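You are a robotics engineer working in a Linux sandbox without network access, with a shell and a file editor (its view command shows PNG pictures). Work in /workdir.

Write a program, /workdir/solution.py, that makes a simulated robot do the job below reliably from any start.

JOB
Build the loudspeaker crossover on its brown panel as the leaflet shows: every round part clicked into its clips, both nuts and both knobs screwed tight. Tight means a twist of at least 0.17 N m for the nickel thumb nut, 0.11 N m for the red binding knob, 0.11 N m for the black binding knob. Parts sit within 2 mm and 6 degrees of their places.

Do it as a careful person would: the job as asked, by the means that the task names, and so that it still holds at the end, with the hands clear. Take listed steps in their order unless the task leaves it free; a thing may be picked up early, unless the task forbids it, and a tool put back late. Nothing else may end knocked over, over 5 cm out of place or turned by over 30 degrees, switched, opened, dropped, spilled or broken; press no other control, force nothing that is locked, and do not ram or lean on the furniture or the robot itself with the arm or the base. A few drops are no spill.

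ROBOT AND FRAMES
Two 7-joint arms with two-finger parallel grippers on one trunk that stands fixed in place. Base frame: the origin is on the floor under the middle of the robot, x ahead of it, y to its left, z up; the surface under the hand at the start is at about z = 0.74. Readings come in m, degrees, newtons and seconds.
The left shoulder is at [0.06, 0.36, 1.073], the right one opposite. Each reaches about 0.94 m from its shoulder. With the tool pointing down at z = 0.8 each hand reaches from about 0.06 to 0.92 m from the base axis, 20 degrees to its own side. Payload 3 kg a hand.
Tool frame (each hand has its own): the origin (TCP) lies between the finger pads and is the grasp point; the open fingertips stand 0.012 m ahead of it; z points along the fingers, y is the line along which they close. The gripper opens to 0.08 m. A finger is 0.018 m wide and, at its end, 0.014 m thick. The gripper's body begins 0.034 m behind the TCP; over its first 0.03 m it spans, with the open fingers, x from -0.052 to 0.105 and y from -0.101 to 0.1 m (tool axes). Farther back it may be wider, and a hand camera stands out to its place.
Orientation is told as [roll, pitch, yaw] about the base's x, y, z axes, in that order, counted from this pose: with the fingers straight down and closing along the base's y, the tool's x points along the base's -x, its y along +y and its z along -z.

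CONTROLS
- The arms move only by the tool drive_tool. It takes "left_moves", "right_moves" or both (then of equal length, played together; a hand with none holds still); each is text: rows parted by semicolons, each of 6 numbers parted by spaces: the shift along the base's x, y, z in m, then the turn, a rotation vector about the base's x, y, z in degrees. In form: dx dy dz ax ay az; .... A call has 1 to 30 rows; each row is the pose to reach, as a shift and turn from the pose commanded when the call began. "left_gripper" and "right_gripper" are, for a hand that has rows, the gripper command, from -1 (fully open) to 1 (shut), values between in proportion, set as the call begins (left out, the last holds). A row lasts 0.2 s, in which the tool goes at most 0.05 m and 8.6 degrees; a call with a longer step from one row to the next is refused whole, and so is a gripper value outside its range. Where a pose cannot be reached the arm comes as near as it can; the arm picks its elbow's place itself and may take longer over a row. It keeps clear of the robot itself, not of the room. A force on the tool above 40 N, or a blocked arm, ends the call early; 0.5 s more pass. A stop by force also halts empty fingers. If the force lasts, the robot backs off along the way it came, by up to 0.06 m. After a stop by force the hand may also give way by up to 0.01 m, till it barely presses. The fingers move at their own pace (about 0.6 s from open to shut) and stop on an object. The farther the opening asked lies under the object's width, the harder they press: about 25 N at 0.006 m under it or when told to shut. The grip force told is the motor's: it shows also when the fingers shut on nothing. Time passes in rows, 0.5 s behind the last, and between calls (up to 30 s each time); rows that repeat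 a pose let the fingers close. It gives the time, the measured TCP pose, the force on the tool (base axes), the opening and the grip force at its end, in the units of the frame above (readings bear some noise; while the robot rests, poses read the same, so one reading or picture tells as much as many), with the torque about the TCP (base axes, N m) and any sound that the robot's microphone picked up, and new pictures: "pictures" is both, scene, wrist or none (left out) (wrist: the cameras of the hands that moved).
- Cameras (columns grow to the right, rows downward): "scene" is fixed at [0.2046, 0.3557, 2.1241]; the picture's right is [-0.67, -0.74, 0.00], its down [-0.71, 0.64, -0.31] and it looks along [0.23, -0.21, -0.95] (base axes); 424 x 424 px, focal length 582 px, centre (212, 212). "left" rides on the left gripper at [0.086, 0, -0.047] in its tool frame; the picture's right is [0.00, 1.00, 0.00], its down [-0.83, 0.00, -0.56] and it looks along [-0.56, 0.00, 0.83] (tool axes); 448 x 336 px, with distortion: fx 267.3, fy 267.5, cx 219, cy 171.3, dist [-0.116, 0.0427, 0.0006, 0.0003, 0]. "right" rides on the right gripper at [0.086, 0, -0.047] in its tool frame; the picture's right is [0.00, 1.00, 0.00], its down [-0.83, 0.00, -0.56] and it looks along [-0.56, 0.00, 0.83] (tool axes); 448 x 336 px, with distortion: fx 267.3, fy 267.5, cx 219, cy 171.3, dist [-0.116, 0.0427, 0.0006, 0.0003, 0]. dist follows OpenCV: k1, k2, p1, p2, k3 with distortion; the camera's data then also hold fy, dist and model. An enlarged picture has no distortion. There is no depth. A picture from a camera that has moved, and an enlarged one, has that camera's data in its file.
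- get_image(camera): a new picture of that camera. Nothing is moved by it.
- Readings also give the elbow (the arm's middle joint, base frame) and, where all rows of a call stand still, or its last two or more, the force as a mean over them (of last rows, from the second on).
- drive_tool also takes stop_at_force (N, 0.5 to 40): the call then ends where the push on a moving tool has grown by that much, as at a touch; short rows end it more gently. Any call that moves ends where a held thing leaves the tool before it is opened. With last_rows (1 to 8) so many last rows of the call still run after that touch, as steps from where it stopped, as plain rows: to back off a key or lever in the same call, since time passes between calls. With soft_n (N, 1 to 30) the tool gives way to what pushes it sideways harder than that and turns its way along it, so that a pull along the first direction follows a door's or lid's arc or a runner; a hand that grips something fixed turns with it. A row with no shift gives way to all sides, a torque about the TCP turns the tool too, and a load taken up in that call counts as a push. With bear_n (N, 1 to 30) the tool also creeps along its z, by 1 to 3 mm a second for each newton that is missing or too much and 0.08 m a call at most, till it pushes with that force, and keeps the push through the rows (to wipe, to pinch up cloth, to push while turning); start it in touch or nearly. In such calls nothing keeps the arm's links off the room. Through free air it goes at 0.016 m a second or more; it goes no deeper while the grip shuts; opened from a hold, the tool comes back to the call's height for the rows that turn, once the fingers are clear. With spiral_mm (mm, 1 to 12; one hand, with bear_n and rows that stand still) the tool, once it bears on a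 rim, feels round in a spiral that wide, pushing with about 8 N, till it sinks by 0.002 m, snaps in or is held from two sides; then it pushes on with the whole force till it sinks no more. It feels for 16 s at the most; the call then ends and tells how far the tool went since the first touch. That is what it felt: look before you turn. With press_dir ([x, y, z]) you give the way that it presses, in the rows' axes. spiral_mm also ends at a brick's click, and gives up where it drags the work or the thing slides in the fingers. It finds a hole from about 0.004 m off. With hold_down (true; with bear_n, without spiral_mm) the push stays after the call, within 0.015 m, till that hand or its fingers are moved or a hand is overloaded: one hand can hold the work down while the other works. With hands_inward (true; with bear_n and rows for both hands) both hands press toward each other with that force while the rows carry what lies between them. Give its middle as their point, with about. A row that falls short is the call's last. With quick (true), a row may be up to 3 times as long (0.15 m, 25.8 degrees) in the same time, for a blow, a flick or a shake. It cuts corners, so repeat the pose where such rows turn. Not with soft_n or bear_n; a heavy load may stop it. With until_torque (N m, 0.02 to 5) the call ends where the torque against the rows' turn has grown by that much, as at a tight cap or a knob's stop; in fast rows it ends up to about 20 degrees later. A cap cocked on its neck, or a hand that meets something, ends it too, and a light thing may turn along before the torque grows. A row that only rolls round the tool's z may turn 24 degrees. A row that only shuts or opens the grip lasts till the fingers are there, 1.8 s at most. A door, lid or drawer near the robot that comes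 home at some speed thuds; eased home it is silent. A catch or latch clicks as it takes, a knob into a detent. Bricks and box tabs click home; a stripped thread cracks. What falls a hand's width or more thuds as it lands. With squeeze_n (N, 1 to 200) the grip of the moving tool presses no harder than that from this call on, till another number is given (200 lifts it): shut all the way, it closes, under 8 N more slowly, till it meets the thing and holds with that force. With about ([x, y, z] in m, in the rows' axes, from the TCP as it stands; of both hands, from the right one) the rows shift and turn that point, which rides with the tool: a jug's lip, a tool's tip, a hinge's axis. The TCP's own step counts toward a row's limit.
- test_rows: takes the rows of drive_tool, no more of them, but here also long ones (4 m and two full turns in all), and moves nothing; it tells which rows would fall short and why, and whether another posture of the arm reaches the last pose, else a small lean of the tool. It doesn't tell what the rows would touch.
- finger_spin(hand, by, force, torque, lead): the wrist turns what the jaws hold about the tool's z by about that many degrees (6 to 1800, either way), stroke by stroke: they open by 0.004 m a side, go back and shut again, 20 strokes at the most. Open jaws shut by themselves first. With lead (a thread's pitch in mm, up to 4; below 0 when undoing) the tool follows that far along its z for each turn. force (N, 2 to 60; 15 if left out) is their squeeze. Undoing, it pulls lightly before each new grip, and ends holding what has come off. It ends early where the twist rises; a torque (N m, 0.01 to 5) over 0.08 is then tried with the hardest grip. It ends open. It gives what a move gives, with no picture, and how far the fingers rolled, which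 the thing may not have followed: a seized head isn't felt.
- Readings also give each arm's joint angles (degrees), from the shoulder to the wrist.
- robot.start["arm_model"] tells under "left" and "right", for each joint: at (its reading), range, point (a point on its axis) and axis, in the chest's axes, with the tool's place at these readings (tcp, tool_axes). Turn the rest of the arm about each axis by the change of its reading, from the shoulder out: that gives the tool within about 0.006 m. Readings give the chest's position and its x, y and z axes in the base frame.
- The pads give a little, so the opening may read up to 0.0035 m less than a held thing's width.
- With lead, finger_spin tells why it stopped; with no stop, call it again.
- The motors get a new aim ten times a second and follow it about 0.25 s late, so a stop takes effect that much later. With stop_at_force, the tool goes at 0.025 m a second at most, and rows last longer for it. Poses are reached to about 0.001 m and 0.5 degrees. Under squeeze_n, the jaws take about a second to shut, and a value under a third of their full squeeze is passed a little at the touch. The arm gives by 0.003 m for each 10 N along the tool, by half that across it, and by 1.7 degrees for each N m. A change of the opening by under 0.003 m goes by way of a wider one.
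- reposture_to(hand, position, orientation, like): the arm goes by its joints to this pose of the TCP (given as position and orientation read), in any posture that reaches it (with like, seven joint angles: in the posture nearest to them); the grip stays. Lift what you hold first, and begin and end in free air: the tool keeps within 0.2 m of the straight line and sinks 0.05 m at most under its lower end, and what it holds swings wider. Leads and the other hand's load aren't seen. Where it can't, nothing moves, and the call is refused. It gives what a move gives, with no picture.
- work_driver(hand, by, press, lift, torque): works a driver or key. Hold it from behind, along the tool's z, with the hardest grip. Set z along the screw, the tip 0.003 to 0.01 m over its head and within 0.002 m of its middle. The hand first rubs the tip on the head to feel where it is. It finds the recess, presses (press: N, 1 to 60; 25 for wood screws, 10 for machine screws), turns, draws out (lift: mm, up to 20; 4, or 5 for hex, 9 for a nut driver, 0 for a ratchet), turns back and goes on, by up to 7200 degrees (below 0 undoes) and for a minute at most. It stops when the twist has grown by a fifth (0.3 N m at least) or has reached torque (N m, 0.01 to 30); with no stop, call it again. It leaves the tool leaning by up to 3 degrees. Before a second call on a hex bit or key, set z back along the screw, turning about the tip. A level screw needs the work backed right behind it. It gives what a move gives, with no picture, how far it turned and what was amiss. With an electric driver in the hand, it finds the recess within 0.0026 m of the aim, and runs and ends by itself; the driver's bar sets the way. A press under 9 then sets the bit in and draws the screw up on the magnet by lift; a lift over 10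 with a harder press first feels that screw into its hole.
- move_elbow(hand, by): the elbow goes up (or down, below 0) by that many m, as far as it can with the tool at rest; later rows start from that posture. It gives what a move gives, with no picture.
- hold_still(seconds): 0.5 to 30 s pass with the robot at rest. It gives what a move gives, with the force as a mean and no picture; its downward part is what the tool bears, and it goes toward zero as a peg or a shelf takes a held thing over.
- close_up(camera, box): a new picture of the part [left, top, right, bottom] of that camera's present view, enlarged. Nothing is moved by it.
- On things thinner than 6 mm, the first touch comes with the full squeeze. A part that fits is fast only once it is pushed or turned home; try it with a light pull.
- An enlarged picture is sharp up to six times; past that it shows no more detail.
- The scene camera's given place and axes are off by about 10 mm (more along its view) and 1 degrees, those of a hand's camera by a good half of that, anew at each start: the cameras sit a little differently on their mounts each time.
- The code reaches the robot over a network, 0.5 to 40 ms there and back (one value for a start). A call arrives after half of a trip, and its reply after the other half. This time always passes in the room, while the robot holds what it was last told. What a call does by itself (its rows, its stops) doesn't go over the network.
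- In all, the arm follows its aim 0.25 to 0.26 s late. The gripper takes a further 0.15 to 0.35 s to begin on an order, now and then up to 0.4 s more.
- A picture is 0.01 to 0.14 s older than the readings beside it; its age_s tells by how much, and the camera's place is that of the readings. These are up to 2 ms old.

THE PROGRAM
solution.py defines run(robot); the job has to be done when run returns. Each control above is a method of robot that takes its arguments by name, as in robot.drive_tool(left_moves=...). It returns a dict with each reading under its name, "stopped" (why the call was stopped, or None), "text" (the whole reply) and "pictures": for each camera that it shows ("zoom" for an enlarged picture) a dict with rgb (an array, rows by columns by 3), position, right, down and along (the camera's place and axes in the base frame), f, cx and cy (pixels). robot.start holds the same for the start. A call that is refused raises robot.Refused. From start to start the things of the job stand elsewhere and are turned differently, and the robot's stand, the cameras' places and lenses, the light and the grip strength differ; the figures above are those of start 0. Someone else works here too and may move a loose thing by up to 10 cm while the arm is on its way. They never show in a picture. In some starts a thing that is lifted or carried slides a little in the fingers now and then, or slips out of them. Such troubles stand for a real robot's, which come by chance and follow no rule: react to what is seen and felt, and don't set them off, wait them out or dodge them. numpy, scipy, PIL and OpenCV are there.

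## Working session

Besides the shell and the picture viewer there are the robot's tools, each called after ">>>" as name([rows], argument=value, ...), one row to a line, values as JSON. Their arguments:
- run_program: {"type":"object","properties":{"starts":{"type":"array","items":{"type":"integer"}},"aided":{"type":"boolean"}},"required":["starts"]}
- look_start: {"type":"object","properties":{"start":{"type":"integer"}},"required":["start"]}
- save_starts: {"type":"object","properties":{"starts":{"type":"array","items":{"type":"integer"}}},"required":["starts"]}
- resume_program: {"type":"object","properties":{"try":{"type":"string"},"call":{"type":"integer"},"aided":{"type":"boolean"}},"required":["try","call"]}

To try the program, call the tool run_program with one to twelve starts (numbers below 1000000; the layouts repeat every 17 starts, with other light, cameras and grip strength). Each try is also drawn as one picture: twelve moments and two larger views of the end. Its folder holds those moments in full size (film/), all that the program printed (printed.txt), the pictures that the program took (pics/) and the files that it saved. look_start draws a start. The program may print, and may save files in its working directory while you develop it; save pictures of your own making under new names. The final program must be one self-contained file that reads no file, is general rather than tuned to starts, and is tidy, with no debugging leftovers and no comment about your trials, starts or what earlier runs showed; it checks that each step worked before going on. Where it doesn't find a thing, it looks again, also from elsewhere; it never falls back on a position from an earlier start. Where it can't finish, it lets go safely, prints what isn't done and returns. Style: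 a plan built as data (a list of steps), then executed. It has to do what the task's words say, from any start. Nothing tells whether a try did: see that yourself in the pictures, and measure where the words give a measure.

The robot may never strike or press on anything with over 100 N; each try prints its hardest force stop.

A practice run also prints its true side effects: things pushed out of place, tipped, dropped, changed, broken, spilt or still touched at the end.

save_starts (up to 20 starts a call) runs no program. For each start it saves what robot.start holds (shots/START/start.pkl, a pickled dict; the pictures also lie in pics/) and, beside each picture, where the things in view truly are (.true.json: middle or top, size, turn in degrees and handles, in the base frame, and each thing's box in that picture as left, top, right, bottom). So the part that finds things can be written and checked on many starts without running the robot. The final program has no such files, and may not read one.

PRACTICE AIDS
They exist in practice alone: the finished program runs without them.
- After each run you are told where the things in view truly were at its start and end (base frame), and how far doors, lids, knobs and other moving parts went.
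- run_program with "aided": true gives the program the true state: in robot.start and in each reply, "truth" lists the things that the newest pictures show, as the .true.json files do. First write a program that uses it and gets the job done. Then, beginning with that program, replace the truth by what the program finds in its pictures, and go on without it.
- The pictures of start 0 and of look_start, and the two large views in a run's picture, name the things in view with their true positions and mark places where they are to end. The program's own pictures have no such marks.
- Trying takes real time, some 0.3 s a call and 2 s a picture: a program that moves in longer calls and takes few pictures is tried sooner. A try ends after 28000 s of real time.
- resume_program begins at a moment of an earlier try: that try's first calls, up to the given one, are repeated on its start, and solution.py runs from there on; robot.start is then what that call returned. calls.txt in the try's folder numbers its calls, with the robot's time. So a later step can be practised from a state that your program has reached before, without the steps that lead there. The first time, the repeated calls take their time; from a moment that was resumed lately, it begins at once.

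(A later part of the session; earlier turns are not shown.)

```bash
cd /workdir; cat src/a_head.py src/b_arm.py
```

```text
import copy
import math
from collections import Counter
from dataclasses import dataclass, replace

import cv2
import numpy as np
from scipy.linalg import block_diag
from scipy.ndimage import distance_transform_edt, gaussian_filter, grey_closing, map_coordinates
from scipy.spatial.transform import Rotation

MM = 0.001
AHEAD, LEFT, UP = np.eye(3)
TOOL_DOWN = np.diag([-1.0, 1.0, -1.0])
TABLE_Z = 0.74
TRAY_Z = 0.752
UNKNOWN_HEIGHT = 0.036
LEAFLET_SLOPE, LEAFLET_HEIGHT = 1.4, 0.27
LEAST, LIKELY, SURE = 0.5, 0.62, 0.68
SQUEEZE, HARD_SQUEEZE, CLIP_FORCE, POST_FORCE = 30, 35, 28, 6
GIVE = np.array([0.15, 0.15, 0.3]) * MM
PITCH, THREAD = 0.001, 0.0067
ATTEMPTS = 14
BARRED = 1000.0
WRIST_RISE, WRIST_OFFSET, WRIST_REACH = 0.207, 0.088, 0.715
PANEL_Z = 0.754
PANEL_COLOUR = np.array([-0.55, 0.26, -0.14])
CALIBRATION_VIEWS = [(0, 0.25, (0, 0, 0)), (75, 0.19, (0, 0, 0)), (0, 0.23, (14, -12, 0)), (0, 0.23, (0, 0, 70)),
                     (0, 0.23, (0, 0, -70)), (0, 0.23, (-14, -12, 0)), (-75, 0.19, (0, 0, 0))]
SURVEY_VIEWS = [(-0.19, 0.10, 0), (-0.19, 0.32, 0), (0.06, 0.32, 0), (0.06, 0.10, 0),
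                (0.185, 0.10, 180), (0.185, 0.32, 180), (-0.05, 0.32, 180), (-0.05, 0.10, 180)]
SEARCH_VIEWS = [(-0.13, 0.07, 0), (-0.13, -0.07, 0), (0.12, 0.0, 180)]
SURVEY_Z = 0.96
PARKED = (0.33, 0.5, 1.02)
IN_HAND_BOX = (110, 170, 330, 335)
PANEL_SIZE = (170, 260, 14)
TRAY_SIZE = (240, 170)
RINGS = [(46, 88, 29.45), (50, 8, 22.45), (56, -60, 12.9), (56, -106, 12.9)]
BARS = [(-15, 86, 13, 38, (200, 170, 30)), (-62, 86, 12, 40, (190, 115, 65)), (-10, 0, 10, 32, (170, 45, 50)),
        (-58, 0, 8, 28, (45, 80, 180)), (10, -86, 7, 34, (50, 110, 65)), (-27, -86, 7, 34, (50, 110, 65)),
        (-64, -86, 7, 28, (200, 200, 195))]


class Trouble(Exception):
    """A step did not work."""


def unit(v):
    v = np.asarray(v, float)
    return v / max(np.linalg.norm(v), 1e-12)


def turn(axis, degrees):
    return Rotation.from_rotvec(unit(axis) * degrees, degrees=True).as_matrix()


def attitude(roll=0.0, pitch=0.0, yaw=0.0):
    return Rotation.from_euler('xyz', [roll, pitch, yaw], degrees=True).as_matrix() @ TOOL_DOWN


def leaning(pose):
    """The tool's axes in a pose [place, lean, yaw]: a yaw about the vertical, then a lean (a level rotation vector)."""
    return Rotation.from_rotvec(pose[3:6], degrees=True).as_matrix() @ attitude(yaw=pose[6])


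def lean_and_yaw(axes):
    along = axes[..., 2]
    angle = np.arccos(np.clip(-along[..., 2:], -1, 1))
    lean = np.cross(-UP, along) / np.sinc(angle / np.pi)
    level = Rotation.from_rotvec(-lean).as_matrix() @ axes
    return np.degrees(lean), np.degrees(np.arctan2(-level[..., 0, 1], level[..., 1, 1]))


def turn_between(axes, other):
    return Rotation.from_matrix(other @ axes.T).as_rotvec(degrees=True)


def wrap(degrees):
    return (degrees + 180) % 360 - 180


def angle_between(a, b):
    return math.degrees(math.acos(np.clip(unit(a) @ unit(b), -1, 1)))


def robust_fit(misses, state, prior, slack, spread, rounds=8):
    """Least squares that heeds little the misses far over spread, and stays within about slack of the prior."""
    for _ in range(rounds):
        now = misses(state)
        slopes = np.stack([(misses(state + 0.01 * nudge) - now) * 100 for nudge in np.diag(slack)], -1)
        weight = 1 / (spread ** 2 + now ** 2)
        step = np.linalg.solve(slopes.T @ (slopes * weight[:, None]) + np.eye(len(state)),
                               -slopes.T @ (weight * now) - (state - prior) / slack)
        state = state + step * slack
        if np.abs(step).max() < 1e-3:
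            break
    return state


class View:
    """A picture with its camera; mount is the shift and turn of the camera from its told place."""

    def __init__(self, picture, mount=np.zeros(6)):
        self.rgb = picture['rgb']
        u, _, vt = np.linalg.svd(np.c_[picture['right'], picture['down'], picture['along']])
        self.told_axes, self.told_place = u @ vt, np.array(picture['position'], float)
        self.focal = np.array([picture['f'], picture.get('fy', picture['f'])])
        self.centre = np.array([picture['cx'], picture['cy']]) - 0.5
        self.dist = np.array(picture.get('dist', np.zeros(5)), float)
        self.size = np.array(self.rgb.shape[1::-1])
        self.remount(mount)

    def remount(self, mount):
        self.axes = self.told_axes @ Rotation.from_rotvec(mount[3:]).as_matrix()
        self.place = self.told_place + self.told_axes @ mount[:3]
        return self

    def pixel(self, points):
        q = (np.asarray(points) - self.place) @ self.axes
        depth = np.maximum(q[..., 2], 1e-4)
        x, y = q[..., 0] / depth, q[..., 1] / depth
        if self.dist.any():
            k1, k2, p1, p2, k3 = self.dist
            r2 = np.minimum(x * x + y * y, 2.0)
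            gain = 1 + r2 * (k1 + r2 * (k2 + r2 * k3))
            x, y = (x * gain + 2 * p1 * x * y + p2 * (r2 + 2 * x * x),
                    y * gain + p1 * (r2 + 2 * y * y) + 2 * p2 * x * y)
        return np.stack([x, y], -1) * self.focal + self.centre

    def sight(self, pixels):
        """Lines of sight in the camera's own axes."""
        flat = (np.asarray(pixels, float).reshape(-1, 2) - self.centre) / self.focal
        if self.dist.any() and len(flat):
            flat = cv2.undistortPointsIter(flat[:, None], np.eye(3), self.dist, None, None, (3, 30, 1e-10))[:, 0]
        return np.c_[flat, np.ones(len(flat))]

    def on_plane(self, sight, z):
        rays = sight @ self.axes.T
        return self.place + rays * ((z - self.place[2]) / rays[:, 2])[:, None]

    def shows(self, pixels, margin=2):
        return ((pixels >= margin) & (pixels <= self.size - 1 - margin)).all(-1)

    def top_view(self, corner, shape, step, z):
        """The plane at height z as a map: rows run along x and columns along y from the corner."""
        x, y = np.meshgrid(corner[0] + step * np.arange(shape[0]), corner[1] + step * np.arange(shape[1]),
                           indexing='ij')
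        pixels = self.pixel(np.stack([x, y, np.full_like(x, z)], -1)).astype(np.float32)
        image = cv2.remap(self.rgb, pixels[..., 0], pixels[..., 1], cv2.INTER_LINEAR)
        return image, self.shows(pixels)


def log_colour(rgb):
    """Brightness and two colour differences, on which a colour cast acts as a plain offset."""
    r, g, b = np.moveaxis(np.log(np.asarray(rgb, np.float32) + 8), -1, 0)
    return np.stack([(r + g + b) / 3, r - g, b - g], -1)


# ---------------------------------------------------------------- the panel

def panel_to_base(panel, points):
    """Points [ahead, left, up] in mm from the middle of the panel's face; panel is [x, y, z, yaw]."""
    return panel[:3] + (np.asarray(points, float) * MM) @ turn(UP, math.degrees(panel[3])).T


def base_to_panel(panel, points):
    return (np.asarray(points) - panel[:3]) @ turn(UP, math.degrees(panel[3])) / MM


def printed_lines():
    """Points on the white outlines of the panel's print, and their normals."""
    points, normals = [], []
    for a, b, radius in RINGS:
        for t in np.linspace(0, 2 * np.pi, int(2 * radius), endpoint=False):
            points.append([a + radius * math.cos(t), b + radius * math.sin(t), 0])
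            normals.append([math.cos(t), math.sin(t), 0])
    for a, b, width, length, _ in BARS[:-1]:
        for side in (-1, 1):
            for t in np.linspace(2 - length / 2, length / 2 - 2, 10):
                points.append([a + side * (width / 2 - 0.13), b + t, 0])
                normals.append([side, 0, 0])
            for t in np.linspace(1.5 - width / 2, width / 2 - 1.5, 4):
                points.append([a + t, b + side * (length / 2 - 0.1), 0])
                normals.append([0, side, 0])
    return np.array(points), np.array(normals, float)


LINE_POINTS, LINE_NORMALS = printed_lines()


def panel_sketch():
    """The panel from above at 1 mm a pixel, with some of the table round it."""
    sketch = np.full((321, 321, 3), (80, 115, 145), np.uint8)

    def box(a, b, width, length, colour):
        cv2.rectangle(sketch, (round(160 + b - length / 2), round(160 + a - width / 2)),
                      (round(160 + b + length / 2), round(160 + a + width / 2)), colour, -1)

    box(0, 0, *PANEL_SIZE[:2], (92, 64, 55))
    for a, b, width, length, colour in BARS:
        box(a, b, width, length, colour)
        for side in (-1, 1):
            box(a, b + side * (length / 2 + 6), 2.2 * width, 8, (125, 128, 138))
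    for (a, b, radius), colour in zip(RINGS[2:], [(170, 45, 50), (42, 45, 52)]):
        cv2.circle(sketch, (160 + b, 160 + a), round(radius), colour, -1)
    return sketch


def spot_panel(view):
    """Rough place of the panel in one picture: (match, [x, y, z, yaw], apparent scale)."""
    z = TABLE_Z + PANEL_SIZE[2] * MM
    sketch = cv2.GaussianBlur(panel_sketch(), (0, 0), 1)

    def best_match(corner, shape, step, yaws, scales):
        image, seen = view.top_view(corner, shape, step, z)
        image[~seen] = (80, 115, 145)
        image = cv2.GaussianBlur(log_colour(image) * np.float32([0.4, 1, 1]), (0, 0), 1)
        best = (-1.0,)
        for yaw in yaws:
            c, s = abs(math.cos(math.radians(yaw))), abs(math.sin(math.radians(yaw)))
            half = np.ceil(np.array([135 * c + 90 * s, 90 * c + 135 * s]) * MM / step).astype(int)
            for scale in scales:
                warp = cv2.getRotationMatrix2D((160, 160), yaw, scale * MM / step)
                warp[:, 2] += half - 160
                model = cv2.warpAffine(sketch, warp, tuple(2 * half + 1), borderMode=cv2.BORDER_REPLICATE)
                model = cv2.GaussianBlur(log_colour(model) * np.float32([0.4, 1, 1]), (0, 0), 1)
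                _, score, _, at = cv2.minMaxLoc(cv2.matchTemplate(image, model, cv2.TM_CCOEFF_NORMED))
                if score > best[0]:
                    best = (score, np.add(corner, (at + half)[::-1] * step), yaw, scale)
        return best

    _, middle, yaw, _ = best_match((0.15, -0.7), (220, 350), 4 * MM, np.arange(-180, 180, 5.0), [1.0])
    score, middle, yaw, scale = best_match(middle - 0.19, (254, 254), 1.5 * MM, yaw + np.arange(-4, 4.1, 1),
                                           np.arange(0.88, 1.13, 0.02))
    return score, np.r_[middle, z, math.radians(yaw)], scale


def find_lines(view, panel, reach):
    """Which points of the printed outlines the view shows within reach (mm), and their lines of sight."""
    light = gaussian_filter(view.rgb.min(2).astype(np.float32), 0.7)
    offsets = np.arange(-reach - 1, reach + 1, 0.1)
    pixels = view.pixel(panel_to_base(panel, LINE_POINTS[:, None] + offsets[:, None] * LINE_NORMALS[:, None]))
    profile = map_coordinates(light, [pixels[..., 1], pixels[..., 0]], order=3)
    inner = profile[:, 8:-8]
    ridge = np.minimum(inner - profile[:, :-16], inner - profile[:, 16:])
    rows, peak = np.arange(len(ridge)), ridge.argmax(1)
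    good = view.shows(pixels).all(1) & (ridge[rows, peak] > 10) & (peak > 1) & (peak < ridge.shape[1] - 2)
    crest = 2 * inner - profile[:, 5:-11] - profile[:, 11:-5]
    near = np.abs(np.arange(ridge.shape[1]) - peak[:, None]) <= 3
    peak = np.where(near, crest, -1e9).argmax(1).clip(1, ridge.shape[1] - 2)
    a, b, c = (crest[rows, peak + k] for k in (-1, 0, 1))
    offset = offsets[peak + 8] + 0.1 * np.clip(0.5 * (a - c) / (a - 2 * b + c - 1e-9), -1, 1)
    found = view.pixel(panel_to_base(panel, LINE_POINTS + offset[:, None] * LINE_NORMALS))
    return np.flatnonzero(good), view.sight(found[good])


def line_misses(view, panel, lines):
    which, sight = lines
    points = base_to_panel(panel, view.on_plane(sight, panel[2]))
    return ((points - LINE_POINTS[which]) * LINE_NORMALS[which]).sum(1)


def line_shift(views, panel, reach):
    """The shift of the panel, up to reach (mm), that best lays its outlines on those in the views."""
    step, half = 0.5 * MM, 200 + 2 * reach
    ridges = np.zeros((2 * half + 1, 2 * (half + 100) + 1), np.float32)
    corner = panel[:2] - np.array([half, half + 100]) * step
    if abs(math.sin(panel[3])) > 0.1:
        ridges = np.zeros((2 * half + 241,) * 2, np.float32)
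        corner = panel[:2] - (half + 120) * step
    for view in views:
        image, seen = view.top_view(corner, ridges.shape, step, panel[2])
        thin = cv2.morphologyEx(image.min(2), cv2.MORPH_TOPHAT, np.ones((4, 4), np.uint8))
        ridges = np.maximum(ridges, np.minimum(thin, 30) * seen)
    ridges = cv2.GaussianBlur(ridges, (0, 0), 1.5) - cv2.GaussianBlur(ridges, (0, 0), 6)
    at = np.rint((panel_to_base(panel, LINE_POINTS)[:, :2] - corner) / step).astype(int)
    score = sum(ridges[a - 2 * reach:a + 2 * reach + 1, b - 2 * reach:b + 2 * reach + 1] for a, b in at)
    return np.r_[(np.array(np.unravel_index(score.argmax(), score.shape)) - 2 * reach) * step, 0, 0]


def fit_lines(views, lines, prior, slack, state, spread):
    """Fits [panel, mount] to outlines that were found; returns it with the misses in mm."""
    def misses(x):
        return np.concatenate([line_misses(view.remount(x[4:]), x[:4], found) for view, found in zip(views, lines)])

    state = robust_fit(misses, state, prior, slack, spread)
    return state, np.abs(misses(state))


def lock_on_panel(views, panel, mount, reach):
    """Finds the print in views from one place; returns the outlines found in each."""
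    prior = np.r_[panel + line_shift(views, panel, reach), mount]
    slack = np.r_[0.01, 0.01, 0.005, 0.02, 1e-7 * np.ones(3), 0.01, 0.01, 1e-7]
    state = prior
    for width in (3, 1.5, 1):
        lines = [find_lines(view.remount(state[4:]), state[:4], width) for view in views]
        state, _ = fit_lines(views, lines, prior, slack, state, 0.2 * width)
    for view in views:
        view.remount(mount)
    return lines


# ---------------------------------------------------------------- the arms

class Arm:
    """One arm with its gripper and camera. The camera's told place is off by bias in the base frame, and by mount in
    its own axes; white is what it shows for a neutral grey."""

    def __init__(self, robot, side, sounds):
        self.robot, self.side, self.sounds = robot, side, sounds
        self.outward = 1 if side == 'left' else -1
        self.mount, self.bias, self.white = np.zeros(6), np.zeros(3), np.zeros(3)
        self.unloaded, self.still = np.zeros(3), True
        self.shoulder = np.add(robot.start['chest position'], np.array(
            robot.start['arm_model'][side]['point'][0]) @ np.array(robot.start['chest axes']))
        self.lens = self.read(robot.start)['pictures'][side]
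        view = View(self.lens)
        self.lens_place = self.axes.T @ (view.place - self.place)
        self.lens_axes = self.axes.T @ view.axes

    def call(self, control, **arguments):
        try:
            reply = getattr(self.robot, control)(**arguments)
        except self.robot.Refused as error:
            raise Trouble('the robot refused %s for its %s arm' % (control, self.side)) from error
        self.sounds += [word for word in str(reply.get('heard')).replace(',', ' ').split() if word in ('snap', 'pop')]
        return reply

    def read(self, reply):
        self.reply = reply
        self.place = np.array(reply[self.side + '_position'], float)
        self.axes = attitude(*reply[self.side + '_orientation'])
        self.force = np.array(reply.get(self.side + '_mean force', reply[self.side + '_wrist_force']), float)
        self.width = reply[self.side + '_grip_width']
        self.joints = np.array(reply[self.side + '_joint angles'], float)
        return reply

    def drive(self, rows, opening=None, **options):
        options[self.side + '_moves'] = '; '.join(' '.join('%.5f' % v for v in row) for row in rows)
        if opening is not None:
            options[self.side + '_gripper'] = float(np.clip(1 - opening / 0.04, -1, 1))
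        self.still = not np.any(rows)
        return self.read(self.call('drive_tool', **options))

    def come_to_rest(self):
        """Waits for the arm to stand still, as a picture is a little older than the pose that is told with it."""
        if not self.still:
            self.read(self.call('hold_still', seconds=0.5))
        self.still = True

    def shift(self, by, pace=0.04, rest=0, **options):
        """A straight move; pace is the length of a row, rest the number of rows that stand still at the end."""
        count = min(30 - rest, max(1, math.ceil(np.linalg.norm(by) / pace)))
        return self.drive([np.r_[by, 0, 0, 0] * min(1, (i + 1) / count) for i in range(count + rest)], **options)

    def bearing(self, places):
        """The yaw at which the wrist's last joint reads zero with the tool at these places."""
        return np.degrees(np.arctan2(places[..., 1] - self.shoulder[1], places[..., 0] - self.shoulder[0]))

    def wrist_turn(self, places, axes):
        """About what the wrist's last joint reads at these poses."""
        return wrap(self.outward * (lean_and_yaw(axes)[1] - self.bearing(places)) + 45) - 45

    def slack(self, places, axes):
        """How much farther from the shoulder the wrist could still go at these poses of the tool."""
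        along = axes[..., 2]
        away = places - WRIST_RISE * along - self.shoulder
        rise = (away * along).sum(-1)
        out = np.sqrt((away ** 2).sum(-1) - rise ** 2)
        return WRIST_REACH - np.hypot(rise, out - WRIST_OFFSET)

    def strain(self, places, axes):
        """A cost on poses near the end of the arm's reach or of the wrist's range."""
        away = (places - self.shoulder) * [1, 1, 0]
        distance = np.linalg.norm(away, axis=-1)
        forward = np.degrees(np.arctan2((axes[..., 2] * away).sum(-1) / distance, -axes[..., 2, 2]))
        slack, wrist = self.slack(places, axes), np.abs(self.wrist_turn(places, axes) + 45)
        barred = (slack < 0.012) | (wrist > 145) | (forward > np.maximum(15 + 100 * (distance - 0.5), 5))
        across = np.maximum(-self.outward * places[..., 1] - 0.2, 0)
        return BARRED * barred + 60 * np.maximum(0.04 - slack, 0) + 60 * across + (np.maximum(wrist - 70, 0) / 60) ** 2

    def within_reach(self, place, axes):
        """The place, drawn toward the shoulder as far as it takes to reach it."""
        lack = max(0.02 - self.slack(np.asarray(place), axes), 0)
        return place + 1.1 * lack * unit((self.shoulder - place) * [1, 1, 0])

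    def way(self, place, axes, length, angle):
        """Poses [place, lean, yaw] from here to there, that turn the wrist the way round which its range allows."""
        lean, yaw = lean_and_yaw(self.axes)
        near = self.bearing(self.place) + self.outward * self.joints[6]
        start = np.r_[self.place, lean, near + wrap(yaw - near)]
        end = np.r_[place, lean_and_yaw(axes)[0], self.bearing(place) + self.outward * self.wrist_turn(place, axes)]
        count = max(np.linalg.norm((end - start)[:3]) / length, np.linalg.norm((end - start)[3:]) / angle, 1)
        return np.linspace(start, end, math.ceil(count) + 1)

    def move(self, place, axes=None, brisk=False, **options):
        """A move through free air."""
        poses = self.way(np.asarray(place), self.axes if axes is None else axes, *((0.07, 18) if brisk else (0.04, 8)))
        batch = 9 if brisk and abs(poses[-1, 6] - poses[0, 6]) > 160 else 20
        for first in range(0, len(poses) - 1, batch):
            base, *ahead = poses[first:first + batch + 1]
            rows = [np.r_[pose[:3] - base[:3], turn_between(leaning(base), leaning(pose))] for pose in ahead]
            if brisk:
                rows, options['quick'] = rows + rows[-1:] * (first + batch + 1 >= len(poses)), True
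            if self.drive(rows, **options)['stopped']:
                raise Trouble('the %s arm was stopped on its way' % self.side)

    def drift(self, place, axes):
        """The shift and turn to a pose nearby, less those that are too fine for the joints."""
        by = np.r_[place - self.place, turn_between(self.axes, axes)]
        return by * (np.abs(by) > np.repeat([0.00035, 0.35], 3))

    def settle(self, place, axes, within=0.0005):
        """Brings the tool to a pose nearby as exactly as it goes."""
        for _ in range(5):
            by = self.drift(place, axes)
            if np.linalg.norm(np.cross(by[:3], axes[:, 2])) < within and np.abs(by * [1, 1, 1, 0, 0, 0]).max() < 0.002 \
                    and np.linalg.norm(by[3:]) < 0.7:
                return
            count = math.ceil(max(np.linalg.norm(by[:3]) / 0.01, np.linalg.norm(by[3:]) / 6))
            self.drive(np.linspace(0, by, count + 1)[1:])
        by = self.drift(place, axes)
        if np.linalg.norm(by[:3]) > 0.003 or np.linalg.norm(by[3:]) > 3:
            raise Trouble('the %s arm falls short of its aim' % self.side)

    def creep(self, place, axes, way, stride, pace, force):
        """Feels its way to a pose, putting its drift right after each stride. Tells whether it met something."""
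        unloaded = self.force
        for _ in range(math.ceil((place - self.place) @ way / stride) + 1):
            left = (place - self.place) @ way
            if left < 0.0005:
                break
            by = 0.8 * self.drift(place - left * way, axes) + np.r_[min(left, stride) * way, 0, 0, 0]
            count = math.ceil(max(np.linalg.norm(by[:3]) / pace, np.linalg.norm(by[3:]) / 4))
            reply = self.drive(np.linspace(0, by, count + 1)[1:], stop_at_force=force)
            if reply['stopped'] or (unloaded - self.force) @ way > force:
                return True
        return False

    def tare(self):
        """Takes the force on the tool, as it stands free, for no load."""
        self.shift(np.zeros(3), rest=2)
        self.unloaded = self.force

    def press(self, place, axes, limit):
        """Pushes down to a pose a little at a time, till it is there or pushes with the limit (N). It gives way to
        what pushes it aside."""
        line = place[:2]
        for _ in range(40):
            load, left = self.force - self.unloaded, self.place[2] - place[2]
            trace('press', ((self.place - place) * 1000).round(1), load.round(1), self.reply[self.side + '_torque'], self.width, self.sounds)  #DEV
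            if left < 0.0004 or load[2] > limit:
                return
            by = np.zeros(6)
            if np.linalg.norm(load[:2]) > 2:
                by[:2] = GIVE[:2] * load[:2] + 0.0002 * unit(load[:2])
                line = self.place[:2] + 0.0003 * unit(load[:2])
            elif load[2] < 3:
                by = 0.8 * self.drift(np.r_[line, self.place[2]], axes)
            by[2] = -min(left, 0.003, (limit + 1.5 - load[2]) * GIVE[2])
            if self.drive([by / 2, by, by, by])['stopped']:
                raise Trouble('the %s arm was stopped while it pressed' % self.side)

    def ease(self):
        """Takes the load off the tool."""
        self.shift(GIVE * (self.force - self.unloaded), pace=0.003, rest=2)

    def tug(self):
        """Pulls up lightly; tells whether the held thing is fast."""
        self.ease()
        height = self.place[2]
        for _ in range(8):
            self.shift(0.0006 * UP, rest=3)
            trace('tug', round((self.place[2] - height) * 1000, 1), (self.force - self.unloaded).round(1))  #DEV
            if self.force[2] - self.unloaded[2] < -1.8:
                self.shift(-0.0012 * UP)
                return True
            if self.place[2] > height + 0.0018:
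                break
        return False

    def raise_elbow(self):
        """Brings the elbow back up where turning the wrist has swung it aside."""
        self.read(self.call('move_elbow', hand=self.side, by=0.3))
        self.still = False

    def grip(self, opening, **options):
        self.drive([np.zeros(6)], opening, **options)

    def roll(self, degrees, sink=0.0, pace=22, **options):
        """Turns the tool about the vertical, sinking as it goes. Returns the turn that it made."""
        before, count = self.joints[6], math.ceil(abs(degrees) / pace)
        self.drive([np.array([0, 0, -sink, 0, 0, degrees]) * (i + 1) / count for i in range(count)], **options)
        return self.outward * (self.joints[6] - before)

    def roll_left(self, sense):
        """How far the wrist can still turn the tool anticlockwise (sense 1) or clockwise (-1), seen from above."""
        return 150 - sense * self.outward * (self.joints[6] + 45)

    def camera_at(self, place, axes):
        """The hand's camera, without a picture, as it stands at that pose of the tool."""
        right, down, along = (axes @ self.lens_axes).T
        return View(dict(self.lens, position=place + axes @ self.lens_place, right=right, down=down, along=along),
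                    self.mount)

    def facing(self, target, distance, axes, low=-0.1):
        """Where the tool goes for its camera to see the target from that distance; low shifts it in the picture."""
        return np.asarray(target) - distance * (axes @ self.lens_axes @ unit([0, low, 1])) - axes @ self.lens_place

    def view(self, picture):
        return View(dict(picture, position=picture['position'] - self.bias), self.mount)

    def picture(self):
        self.come_to_rest()
        return self.view(self.call('get_image', camera=self.side)['pictures'][self.side])

    def zoom(self, box):
        self.come_to_rest()
        return self.view(self.call('close_up', camera=self.side, box=[int(v) for v in box])['pictures']['zoom'])

    def zoom_on(self, target, radius):
        """An enlarged picture of what lies within radius of the target."""
        camera = self.camera_at(self.place, self.axes)
        half = np.clip(camera.focal[0] * radius / np.linalg.norm(target - camera.place), 28, 166) * np.array([4 / 3, 1])
        middle = np.clip(camera.pixel(target), half, camera.size - half)
        return self.zoom(np.r_[np.ceil(middle - half), np.floor(middle + half)])

    def tiles(self):
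        """The camera's view above the fingers as four enlarged pictures."""
        return [self.zoom([left, top, left + 200, top + 132]) for top in (0, 110) for left in (30, 218)]

    def sight(self):
        view, valid = joined(self.tiles())
        return Sight(view, self.white, valid)


def calibrate(arm, rough):
    """Looks at the panel from several sides, to learn how the camera sits and what it takes for white. Returns the
    panel's place, or None where the views do not agree."""
    slack = np.array([0.01, 0.01, 0.002, 0.02, 0.005, 0.005, 0.012, 0.01, 0.01, 0.01])
    views, lines, stations = [], [], []
    arm.bias, arm.mount = np.zeros(3), np.zeros(6)
    for aside, distance, lean in CALIBRATION_VIEWS:
        axes = attitude(*lean)
        arm.move(arm.within_reach(arm.facing(panel_to_base(rough, [0, aside, 0]), distance, axes), axes), axes, True)
        whole = arm.picture()
        stations.append((whole.told_place - arm.place, arm.axes))
        if not views:
            _, rough, scale = spot_panel(whole)
            arm.mount = np.r_[whole.told_axes.T @ (rough[:3] - whole.place) * (1 - 1 / scale), 0, 0, 0]
            prior, state = np.r_[rough, np.zeros(6)], np.r_[rough, arm.mount]
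        tiles = arm.tiles()
        views, lines = views + tiles, lines + lock_on_panel(tiles, state[:4], arm.mount, 16)
        for spread in (3, 0.7, 0.15):
            state, misses = fit_lines(views, lines, prior, slack, state, spread)
        arm.mount = state[4:]

    start = np.r_[0, 0, 0, arm.lens_place]
    arm.bias, arm.lens_place = robust_fit(lambda x: np.concatenate([x[:3] + axes @ x[3:] - out for out, axes in stations]),
                                          start, start, np.repeat([0.001, 0.005], 3), 0.0003).reshape(2, 3)
    for view in views:
        view.told_place = view.told_place - arm.bias
    slack[2] = 0.00001
    for spread in (2, 0.5, 0.15):
        state, misses = fit_lines(views, lines, prior, slack, state, spread)
    arm.mount = state[4:]
    log('calibrated', arm.side, np.round(state * 1000, 1), len(misses), round(np.mean(misses < 0.3), 2), (arm.bias * 1000).round(1), (arm.lens_place * 1000).round(1))  #DEV
    if len(misses) < 600 or np.mean(misses < 0.3) < 0.65:
        return None
    maps = [view.top_view(state[:2] - [0.07, 0.115], (70, 115), 2 * MM, state[2]) for view in views[:8]]
    arm.white = np.median(np.vstack([log_colour(image)[seen] for image, seen in maps]), 0) - PANEL_COLOUR
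    return np.r_[state[:2], PANEL_Z, state[3]]
```

```bash
cd /workdir; cat src/c_parts.py src/c_plan.py
```

```text
# ---------------------------------------------------------------- the parts and their looks

# Colours as (brightness, red less green, blue less green) on the scale of log_colour, and how far each may stray.
COLOURS = {
    'metal': ((0.0, -0.08, 0.06), (0.5, 0.17, 0.12)),
    'nickel': ((0.15, -0.02, 0.0), (0.45, 0.07, 0.07)),
    'white': ((0.3, 0.0, -0.02), (0.3, 0.06, 0.06)),
    'cream': ((0.3, 0.01, -0.075), (0.3, 0.05, 0.04)),
    'grey': ((-0.4, -0.05, 0.08), (0.24, 0.06, 0.06)),
    'black': ((-1.1, -0.08, 0.1), (0.35, 0.15, 0.1)),
    'green': ((-0.5, -0.47, -0.28), (0.35, 0.15, 0.11)),
    'blue': ((-0.4, -0.45, 0.52), (0.35, 0.15, 0.1)),
    'red': ((-0.6, 0.98, 0.02), (0.35, 0.25, 0.13)),
    'yellow': ((-0.16, 0.15, -1.05), (0.35, 0.07, 0.22)),
    'copper': ((-0.55, 0.47, -0.44), (0.45, 0.17, 0.17)),
    'brass': ((-0.3, 0.22, -0.75), (0.35, 0.12, 0.2)),
    'hole': ((-1.2, 0.0, 0.0), (0.9, 2.0, 2.0)),
}


class Kind:
    """A turned part of a length along its axis and a width across it, in mm. Its outline runs from the middle of its
    foot to that of its top: corners (radius, height from the middle), each with the colour of the face that follows.
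    Bite is how far the fingertips should reach past the middle of its waist."""

    def __init__(self, name, colour, length, width, bite, outline):
        self.name, self.colour, self.bite = name, colour, bite * MM
        self.length, self.radius, self.rod = length * MM, width / 2 * MM, length > 2 * width
        corners = np.array([corner[:2] for corner in outline], np.float32)
        self.corners, self.colours = corners, [corner[2] for corner in outline]
        self.sided = not np.allclose(corners, corners[::-1] * [1, -1])
        self.waist = corners[corners[:, 0] > width / 2 - 0.8][[0, -1]]
        spans = np.diff(corners, axis=0)
        lengths = np.linalg.norm(spans, axis=1)
        normals = spans[:, ::-1] * [1, -1] / lengths[:, None]
        rims, flanks, faces = [], [], []
        for i, (r, h) in enumerate(corners[1:-1]):
            count = int(np.clip(3 * r, 12, 44))
            for t in np.arange(0.5, count) * 2 * np.pi / count:
                rims.append([*revolved(r, h, t), -math.sin(t), math.cos(t), 0, *revolved(*normals[i], t),
                             *revolved(*normals[i + 1], t), 2 * np.pi * r / count])
        for i in np.flatnonzero(lengths > 1.7):
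            count = math.ceil(lengths[i] / 3)
            steps = corners[i] + np.arange(0.5, count)[:, None] / count * spans[i]
            if normals[i, 0] > 0.9:
                flanks += [[r, h, side, lengths[i] / count] for r, h in steps for side in (-1, 1)]
            mean, stray = COLOURS[outline[i][2]]
            for k, (r, h) in enumerate(steps[::2]):
                around = int(np.clip(1.2 * r, 4, 12))
                area = r * lengths[i] / around / len(steps[::2])
                faces += [[*revolved(r, h, t), *revolved(*normals[i], t), *mean, *stray, area / math.sqrt(stray[0] * stray[1])]
                          for t in (np.arange(around) + 0.38 * k) * 2 * np.pi / around]
        self.rims, self.flanks, self.faces = (np.array(rows, np.float32) for rows in (rims, flanks, faces))


def revolved(radius, height, angle):
    return radius * math.cos(angle), radius * math.sin(angle), height


def mirrored(half):
    """The outline of a part that is the same either way up, from its lower half."""
    return half + [(r, -h, half[max(i - 1, 0)][2]) for i, (r, h, _) in reversed(list(enumerate(half)))]


def rod(name, colour, length, width):
    r, h = width / 2 - 0.12, length / 2 - 0.15
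    return Kind(name, colour, length, width, 9.5,
                mirrored([(0, -h, 'metal'), (r, -h, 'metal'), (r - 0.05, 7 - h, colour)]))


def ring(name, colour, length, width, bite):
    r, h = width / 2 - 0.35, length / 2 - 0.1
    return Kind(name, colour, length, width, bite, mirrored([(0, -h, 'hole'), (3.3, -h, colour), (r, -h, colour)]))


def air_coil(name, length, width):
    r, h = width / 2, length / 2 - 0.2
    return Kind(name, 'cream', length, width, 7,
                mirrored([(0, -h, 'hole'), (3.5, -h, 'cream'), (r, -h, 'cream'), (r - 1, 1.2 - h, 'copper')]))


def knob(name, colour):
    return Kind(name, colour, 18, 18, 4,
                [(0, -8.7, 'hole'), (3.5, -8.7, colour), (8.85, -8.5, colour), (8.85, 5.5, colour),
                 (7.65, 8.7, colour), (3.5, 8.8, 'brass'), (1.75, 8.8, 'hole'), (0, 8.8, None)])


FUSE = rod('white speaker fuse', 'white', 46, 14)
RESISTOR = rod('green power resistor', 'green', 52, 14)
BLUE_CAPACITOR = rod('blue film capacitor', 'blue', 46, 16)
RED_CAPACITOR = rod('red tweeter capacitor', 'red', 50, 20)
IRON_COIL = rod('iron-cored coil', 'copper', 58, 24)
YELLOW_CAPACITOR = rod('yellow film capacitor', 'yellow', 56, 26)
BLACK_COLLAR = ring('black post collar', 'black', 8, 20, 2.4)
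RED_COLLAR = ring('red post collar', 'red', 8, 20, 2.4)
BLACK_KNOB = knob('black binding knob', 'black')
RED_KNOB = knob('red binding knob', 'red')
LARGE_COIL = air_coil('large air coil', 26, 56)
SMALL_COIL = air_coil('small air coil', 20, 42)
DISC = ring('clamp disc', 'grey', 5, 32, 4)
NUT = Kind('nickel thumb nut', 'nickel', 15, 24, 7,
           [(0, -7.4, 'hole'), (3.6, -7.4, 'nickel'), (5.8, -7.3, 'metal'), (5.9, -1.3, 'nickel'), (11.9, -1.2, 'metal'),
            (11.35, 7.35, 'nickel'), (3.6, 7.5, 'hole'), (0, 7.5, None)])


@dataclass(eq=False)
class Part:
    kind: Kind
    centre: np.ndarray
    axis: np.ndarray
    match: float = 0.0

    def waist(self):
        return self.centre + self.kind.waist[:, 1].mean() * MM * self.axis

    def out_of(self, place, axes):
        """This part, given in a frame with that place and those axes, in the base frame."""
        return Part(self.kind, place + axes @ self.centre, axes @ self.axis, self.match)

    def into(self, place, axes):
        return Part(self.kind, axes.T @ (self.centre - place), axes.T @ self.axis, self.match)


class Sight:
    """An undistorted view made ready for matching: its colours against the camera's white, and its edges."""

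    def __init__(self, view, white, valid=None):
        self.view = view
        smooth = cv2.GaussianBlur(view.rgb.astype(np.float32), (0, 0), 0.9)
        self.colour = log_colour(smooth) - np.float32(white)
        across, down = (cv2.Sobel(np.sqrt(smooth + 20), cv2.CV_32F, *order) / 8 for order in ((1, 0), (0, 1)))
        twice = np.dstack([(across ** 2 - down ** 2).sum(2), 2 * (across * down).sum(2)])
        strength = np.sqrt(np.linalg.norm(twice, axis=2)) + 1e-6
        angle = np.arctan2(twice[..., 1], twice[..., 0]) / 2
        self.valid = np.ones(strength.shape, bool) if valid is None else valid
        grain = np.percentile(strength[self.valid], 35) + 0.01
        crest = cv2.Canny(*((strength * 1000 * f(angle)).clip(-3e4, 3e4).astype(np.int16) for f in (np.cos, np.sin)),
                          2000 * grain, 2000 * grain, L2gradient=True) > 0
        weight = np.clip((strength / grain - 2) / 4, 0, 1) * (crest & self.valid)
        self.edges = (twice * (weight / strength ** 2)[..., None]).astype(np.float32)
        self.blurred = {}

    def near(self, point, radius):
        """The piece of this sight that shows what lies within radius of a point."""
        half = self.view.focal[0] * radius / ((point - self.view.place) @ self.view.axes[:, 2])
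        low, high = (np.int32(self.view.pixel(point) + k * half).clip(0, self.view.size) for k in (-1, 1))
        piece, window = copy.copy(self), np.s_[low[1]:high[1], low[0]:high[0]]
        piece.view = copy.copy(self.view)
        piece.view.centre, piece.view.size = self.view.centre - low, high - low
        piece.colour, piece.edges, piece.blurred = self.colour[window].copy(), self.edges[window].copy(), {}
        return piece

    def edge_map(self, blur):
        """Edges spread over about blur pixels, as vectors at twice the angle of their normals."""
        blur = 1.5 ** max(0, round(math.log(blur, 1.5)))
        if blur not in self.blurred:
            self.blurred[blur] = cv2.GaussianBlur(self.edges, (0, 0), blur) * np.float32(2.5 * blur)
        return self.blurred[blur]


def in_view(kind, centres, axes, sight, blur):
    """How well the edges and the colours of a view, each from 0 to 1, fit the part at each of many poses."""
    view = sight.view
    middle, along = np.float32((centres - view.place) @ view.axes / MM), np.float32(axes @ view.axes)
    rise = -(middle * along).sum(1, keepdims=True)
    toward = -middle - rise * along + np.float32(1e-3)
    out = np.linalg.norm(toward, axis=1, keepdims=True)
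    frame = np.stack([toward / out, np.cross(along, toward / out), along], 2)

    def seen(x, y, z):
        clear = np.ones((len(out), x.shape[-1]), bool)
        for radius, height in kind.waist:
            t = (height - z) / (rise - z + np.float32(1e-4))
            clear &= (t < 1e-3) | ((x + t * (out - x)) ** 2 + (y - t * y) ** 2 > (radius - 0.3) ** 2)
        return clear

    def facing(points, normals):
        return out * normals[:, 0] + rise * normals[:, 2] - (points * normals).sum(1)

    def sample(image, q):
        """The image's values at points in the camera's axes, and a weight that is small for those outside it."""
        x, y = (q[:, k] / q[:, 2] * np.float32(view.focal[k]) + np.float32(view.centre[k]) for k in (0, 1))
        within = (x > 0) & (y > 0) & (x < view.size[0] - 1) & (y < view.size[1] - 1)
        return cv2.remap(image, x, y, cv2.INTER_LINEAR), np.where(within, np.float32(1), np.float32(0.3))

    rims, flanks, faces = kind.rims, kind.flanks, kind.faces
    cos = np.minimum(flanks[:, 0] / out, 1)
    flank = np.stack([flanks[:, 0] * cos, flanks[:, 0] * flanks[:, 2] * np.sqrt(1 - cos ** 2), flanks[:, 1] + 0 * cos], 1)
    shown = np.maximum(facing(rims[:, :3], rims[:, 6:9]), facing(rims[:, :3], rims[:, 9:12])) > 0
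    weight = np.hstack([(shown & seen(*rims[:, :3].T)) * rims[:, 12],
                        ((cos < 1) & seen(*flank.swapaxes(0, 1))) * flanks[:, 3]])
    q = np.concatenate([frame @ rims[:, :3].T, frame @ flank], 2) + middle[..., None]
    run = np.concatenate([frame @ rims[:, 3:6].T, np.repeat(along[..., None], len(flanks), 2)], 2)
    u, v = (run[:, k] - q[:, k] / q[:, 2] * run[:, 2] for k in (0, 1))
    size = u * u + v * v + np.float32(1e-6)
    edges, within = sample(sight.edge_map(blur * view.focal[0] / np.median(middle[:, 2])), q)
    cos, sin = (v * v - u * u) / size, -2 * u * v / size
    agree = np.clip(edges[..., 0] * cos + edges[..., 1] * sin, 0, 1)
    weight *= np.sqrt(size) * within

    def all_round(w):
        """A sum of weights that is small where they lie on lines of one direction only."""
        return np.sqrt(np.maximum(w.sum(1) ** 2 - (w * cos).sum(1) ** 2 - (w * sin).sum(1) ** 2, 0))

    outline = all_round(agree * weight) / (all_round(weight) + 1e-6)

    colours, within = sample(sight.colour, frame @ faces[:, :3].T + middle[..., None])
    weight = np.maximum(facing(faces[:, :3], faces[:, 3:6]), 0) * seen(*faces[:, :3].T) * faces[:, 12] * within
    off = (colours - faces[:, 6:9]) / faces[:, 9:12]
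    alike = 1 / (1 + np.einsum('ijk,ijk->ij', off, off) ** 2 / 9)
    return outline, (alike * weight).sum(1) / (weight.sum(1) + 1e-6)


def likeness(kind, centres, axes, sights, blur):
    """The mean fit over the views; blur is the slack of the edges in mm."""
    fits = [in_view(kind, centres, axes, sight, blur) for sight in sights]
    return np.mean([0.65 * outline + 0.35 * colour for outline, colour in fits], 0)


def end_pattern(part, sight):
    """How well the rings on the end of a part that faces the camera agree with the view, from -1 to 1."""
    kind, toward = part.kind, unit(sight.view.place - part.centre) @ part.axis
    points, colours = [], []
    for (r, h), (next_r, next_h), colour in zip(kind.corners, kind.corners[1:], kind.colours):
        if min(h * np.sign(toward), next_h * np.sign(toward)) > kind.length / MM / 2 - 0.6:
            for radius in np.arange(min(r, next_r) + 0.5, max(r, next_r) - 0.4, 0.7):
                points += [revolved(radius, h, t) for t in np.arange(0, 2 * np.pi, 0.8 / radius)]
            colours += [COLOURS[colour][0]] * (len(points) - len(colours))
    frame = np.vstack([np.linalg.svd(part.axis[None])[2][1:], part.axis])
    pixels = np.float32(sight.view.pixel(part.centre + np.array(points) @ frame * MM))
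    shown = cv2.remap(sight.colour, pixels[None], None, cv2.INTER_LINEAR, borderMode=cv2.BORDER_REPLICATE)[0]
    return abs(toward) * unit((shown - shown.mean(0)).ravel()) @ unit((colours - np.mean(colours, 0)).ravel())


def refine(part, sights, shift, tilt, finest=0.25, penalty=None, frame=np.eye(3), count=140):
    """The pose near the part's that fits the views best. Shift (mm) and tilt (degrees) say how far to search, in one
    number or in one for each axis of the frame."""
    chance = np.random.default_rng(0)
    lever = max(part.kind.radius, part.kind.length / 2) / MM
    sideways = np.linalg.svd(part.axis[None])[2][1:]

    def poses(states):
        axes = part.axis + states[:, 3:] @ sideways / lever
        return part.centre + states[:, :3] * MM, axes / np.linalg.norm(axes, axis=1, keepdims=True)

    def score(states, blur):
        centres, axes = poses(states)
        return likeness(part.kind, centres, axes, sights, blur) - (penalty(centres, axes) if penalty else 0)

    ways = block_diag(frame * shift, sideways @ np.cross(frame.T, part.axis).T * np.radians(tilt) * lever)
    best, mean, spread = np.zeros(5), np.zeros(5), ways @ ways.T
    for _ in range(24):
        width, ways = np.linalg.eigh(spread)
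        width = np.sqrt(np.abs(width))
        states = np.vstack([best, mean + chance.normal(size=(count, 5)) @ (ways * width).T])
        order = np.argsort(-score(states, max(finest, 0.5 * width[3])))[:count // 8]
        best, away = states[order[0]], states[order] - mean
        mean, spread = mean + away.mean(0), 0.25 * spread + 0.75 * away.T @ away / len(away)
        if width[-1] < 0.6 * finest:
            break
    centres, axes = poses(mean[None])
    return Part(part.kind, centres[0], axes[0], float(score(mean[None], max(0.5, 1.5 * finest))[0]))


# ---------------------------------------------------------------- the plan

@dataclass(frozen=True)
class Step:
    """One part to fit: spot is [ahead, left] from the panel's middle and base the height of the part's underside over
    the panel, in mm; twist (N m) is what makes a screwed part tight."""
    action: str
    kind: Kind
    spot: tuple
    base: float
    twist: float = 0.0

    def seated(self, panel):
        """The part in its place."""
        half = self.kind.radius if self.kind.rod else self.kind.length / 2
        axis = turn(UP, math.degrees(panel[3])) @ LEFT if self.kind.rod else UP
        return Part(self.kind, panel_to_base(panel, [*self.spot, self.base + half / MM]), axis)

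    def entry(self):
        """How far over its place the part first meets its clips or its post."""
        return 1.6 * self.kind.radius if self.kind.rod else (POST_HEIGHTS[self.spot] - self.base) * MM


LARGE_POST, SMALL_POST, RED_POST, BLACK_POST = (ring[:2] for ring in RINGS)
# For each action: how askew a part may be held (degrees), and how high (mm) and aslant it may look in its place.
SQUARE = {'clip': 10, 'slip': 10, 'screw': 3.5}
SITS = {'clip': (2.4, 5), 'slip': (2.4, 8), 'screw': (1.5, 6)}
POST_HEIGHTS = {LARGE_POST: 41, SMALL_POST: 35, RED_POST: 21, BLACK_POST: 21}
CRADLES = [(IRON_COIL, (90, 42)), (RED_CAPACITOR, (30, 42)), (BLUE_CAPACITOR, (30, -42)), (RESISTOR, (-30, 42)),
           (YELLOW_CAPACITOR, (-30, -42)), (RESISTOR, (-90, 42)), (FUSE, (-90, -42))]

PLAN = [
    Step('clip', FUSE, (-64, -86), 5),
    Step('clip', RESISTOR, (-27, -86), 5),
    Step('clip', RESISTOR, (10, -86), 5),
    Step('clip', BLUE_CAPACITOR, (-58, 0), 5),
    Step('clip', RED_CAPACITOR, (-10, 0), 5),
    Step('clip', IRON_COIL, (-62, 86), 5),
    Step('clip', YELLOW_CAPACITOR, (-15, 86), 5),
    Step('slip', BLACK_COLLAR, BLACK_POST, 0),
    Step('slip', RED_COLLAR, RED_POST, 0),
    Step('screw', BLACK_KNOB, BLACK_POST, 8, twist=0.11),
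    Step('screw', RED_KNOB, RED_POST, 8, twist=0.11),
    Step('slip', LARGE_COIL, LARGE_POST, 0),
    Step('slip', SMALL_COIL, SMALL_POST, 0),
    Step('slip', DISC, LARGE_POST, 26),
    Step('slip', DISC, SMALL_POST, 20),
    Step('screw', NUT, LARGE_POST, 31, twist=0.17),
    Step('screw', NUT, SMALL_POST, 25, twist=0.17),
]
```

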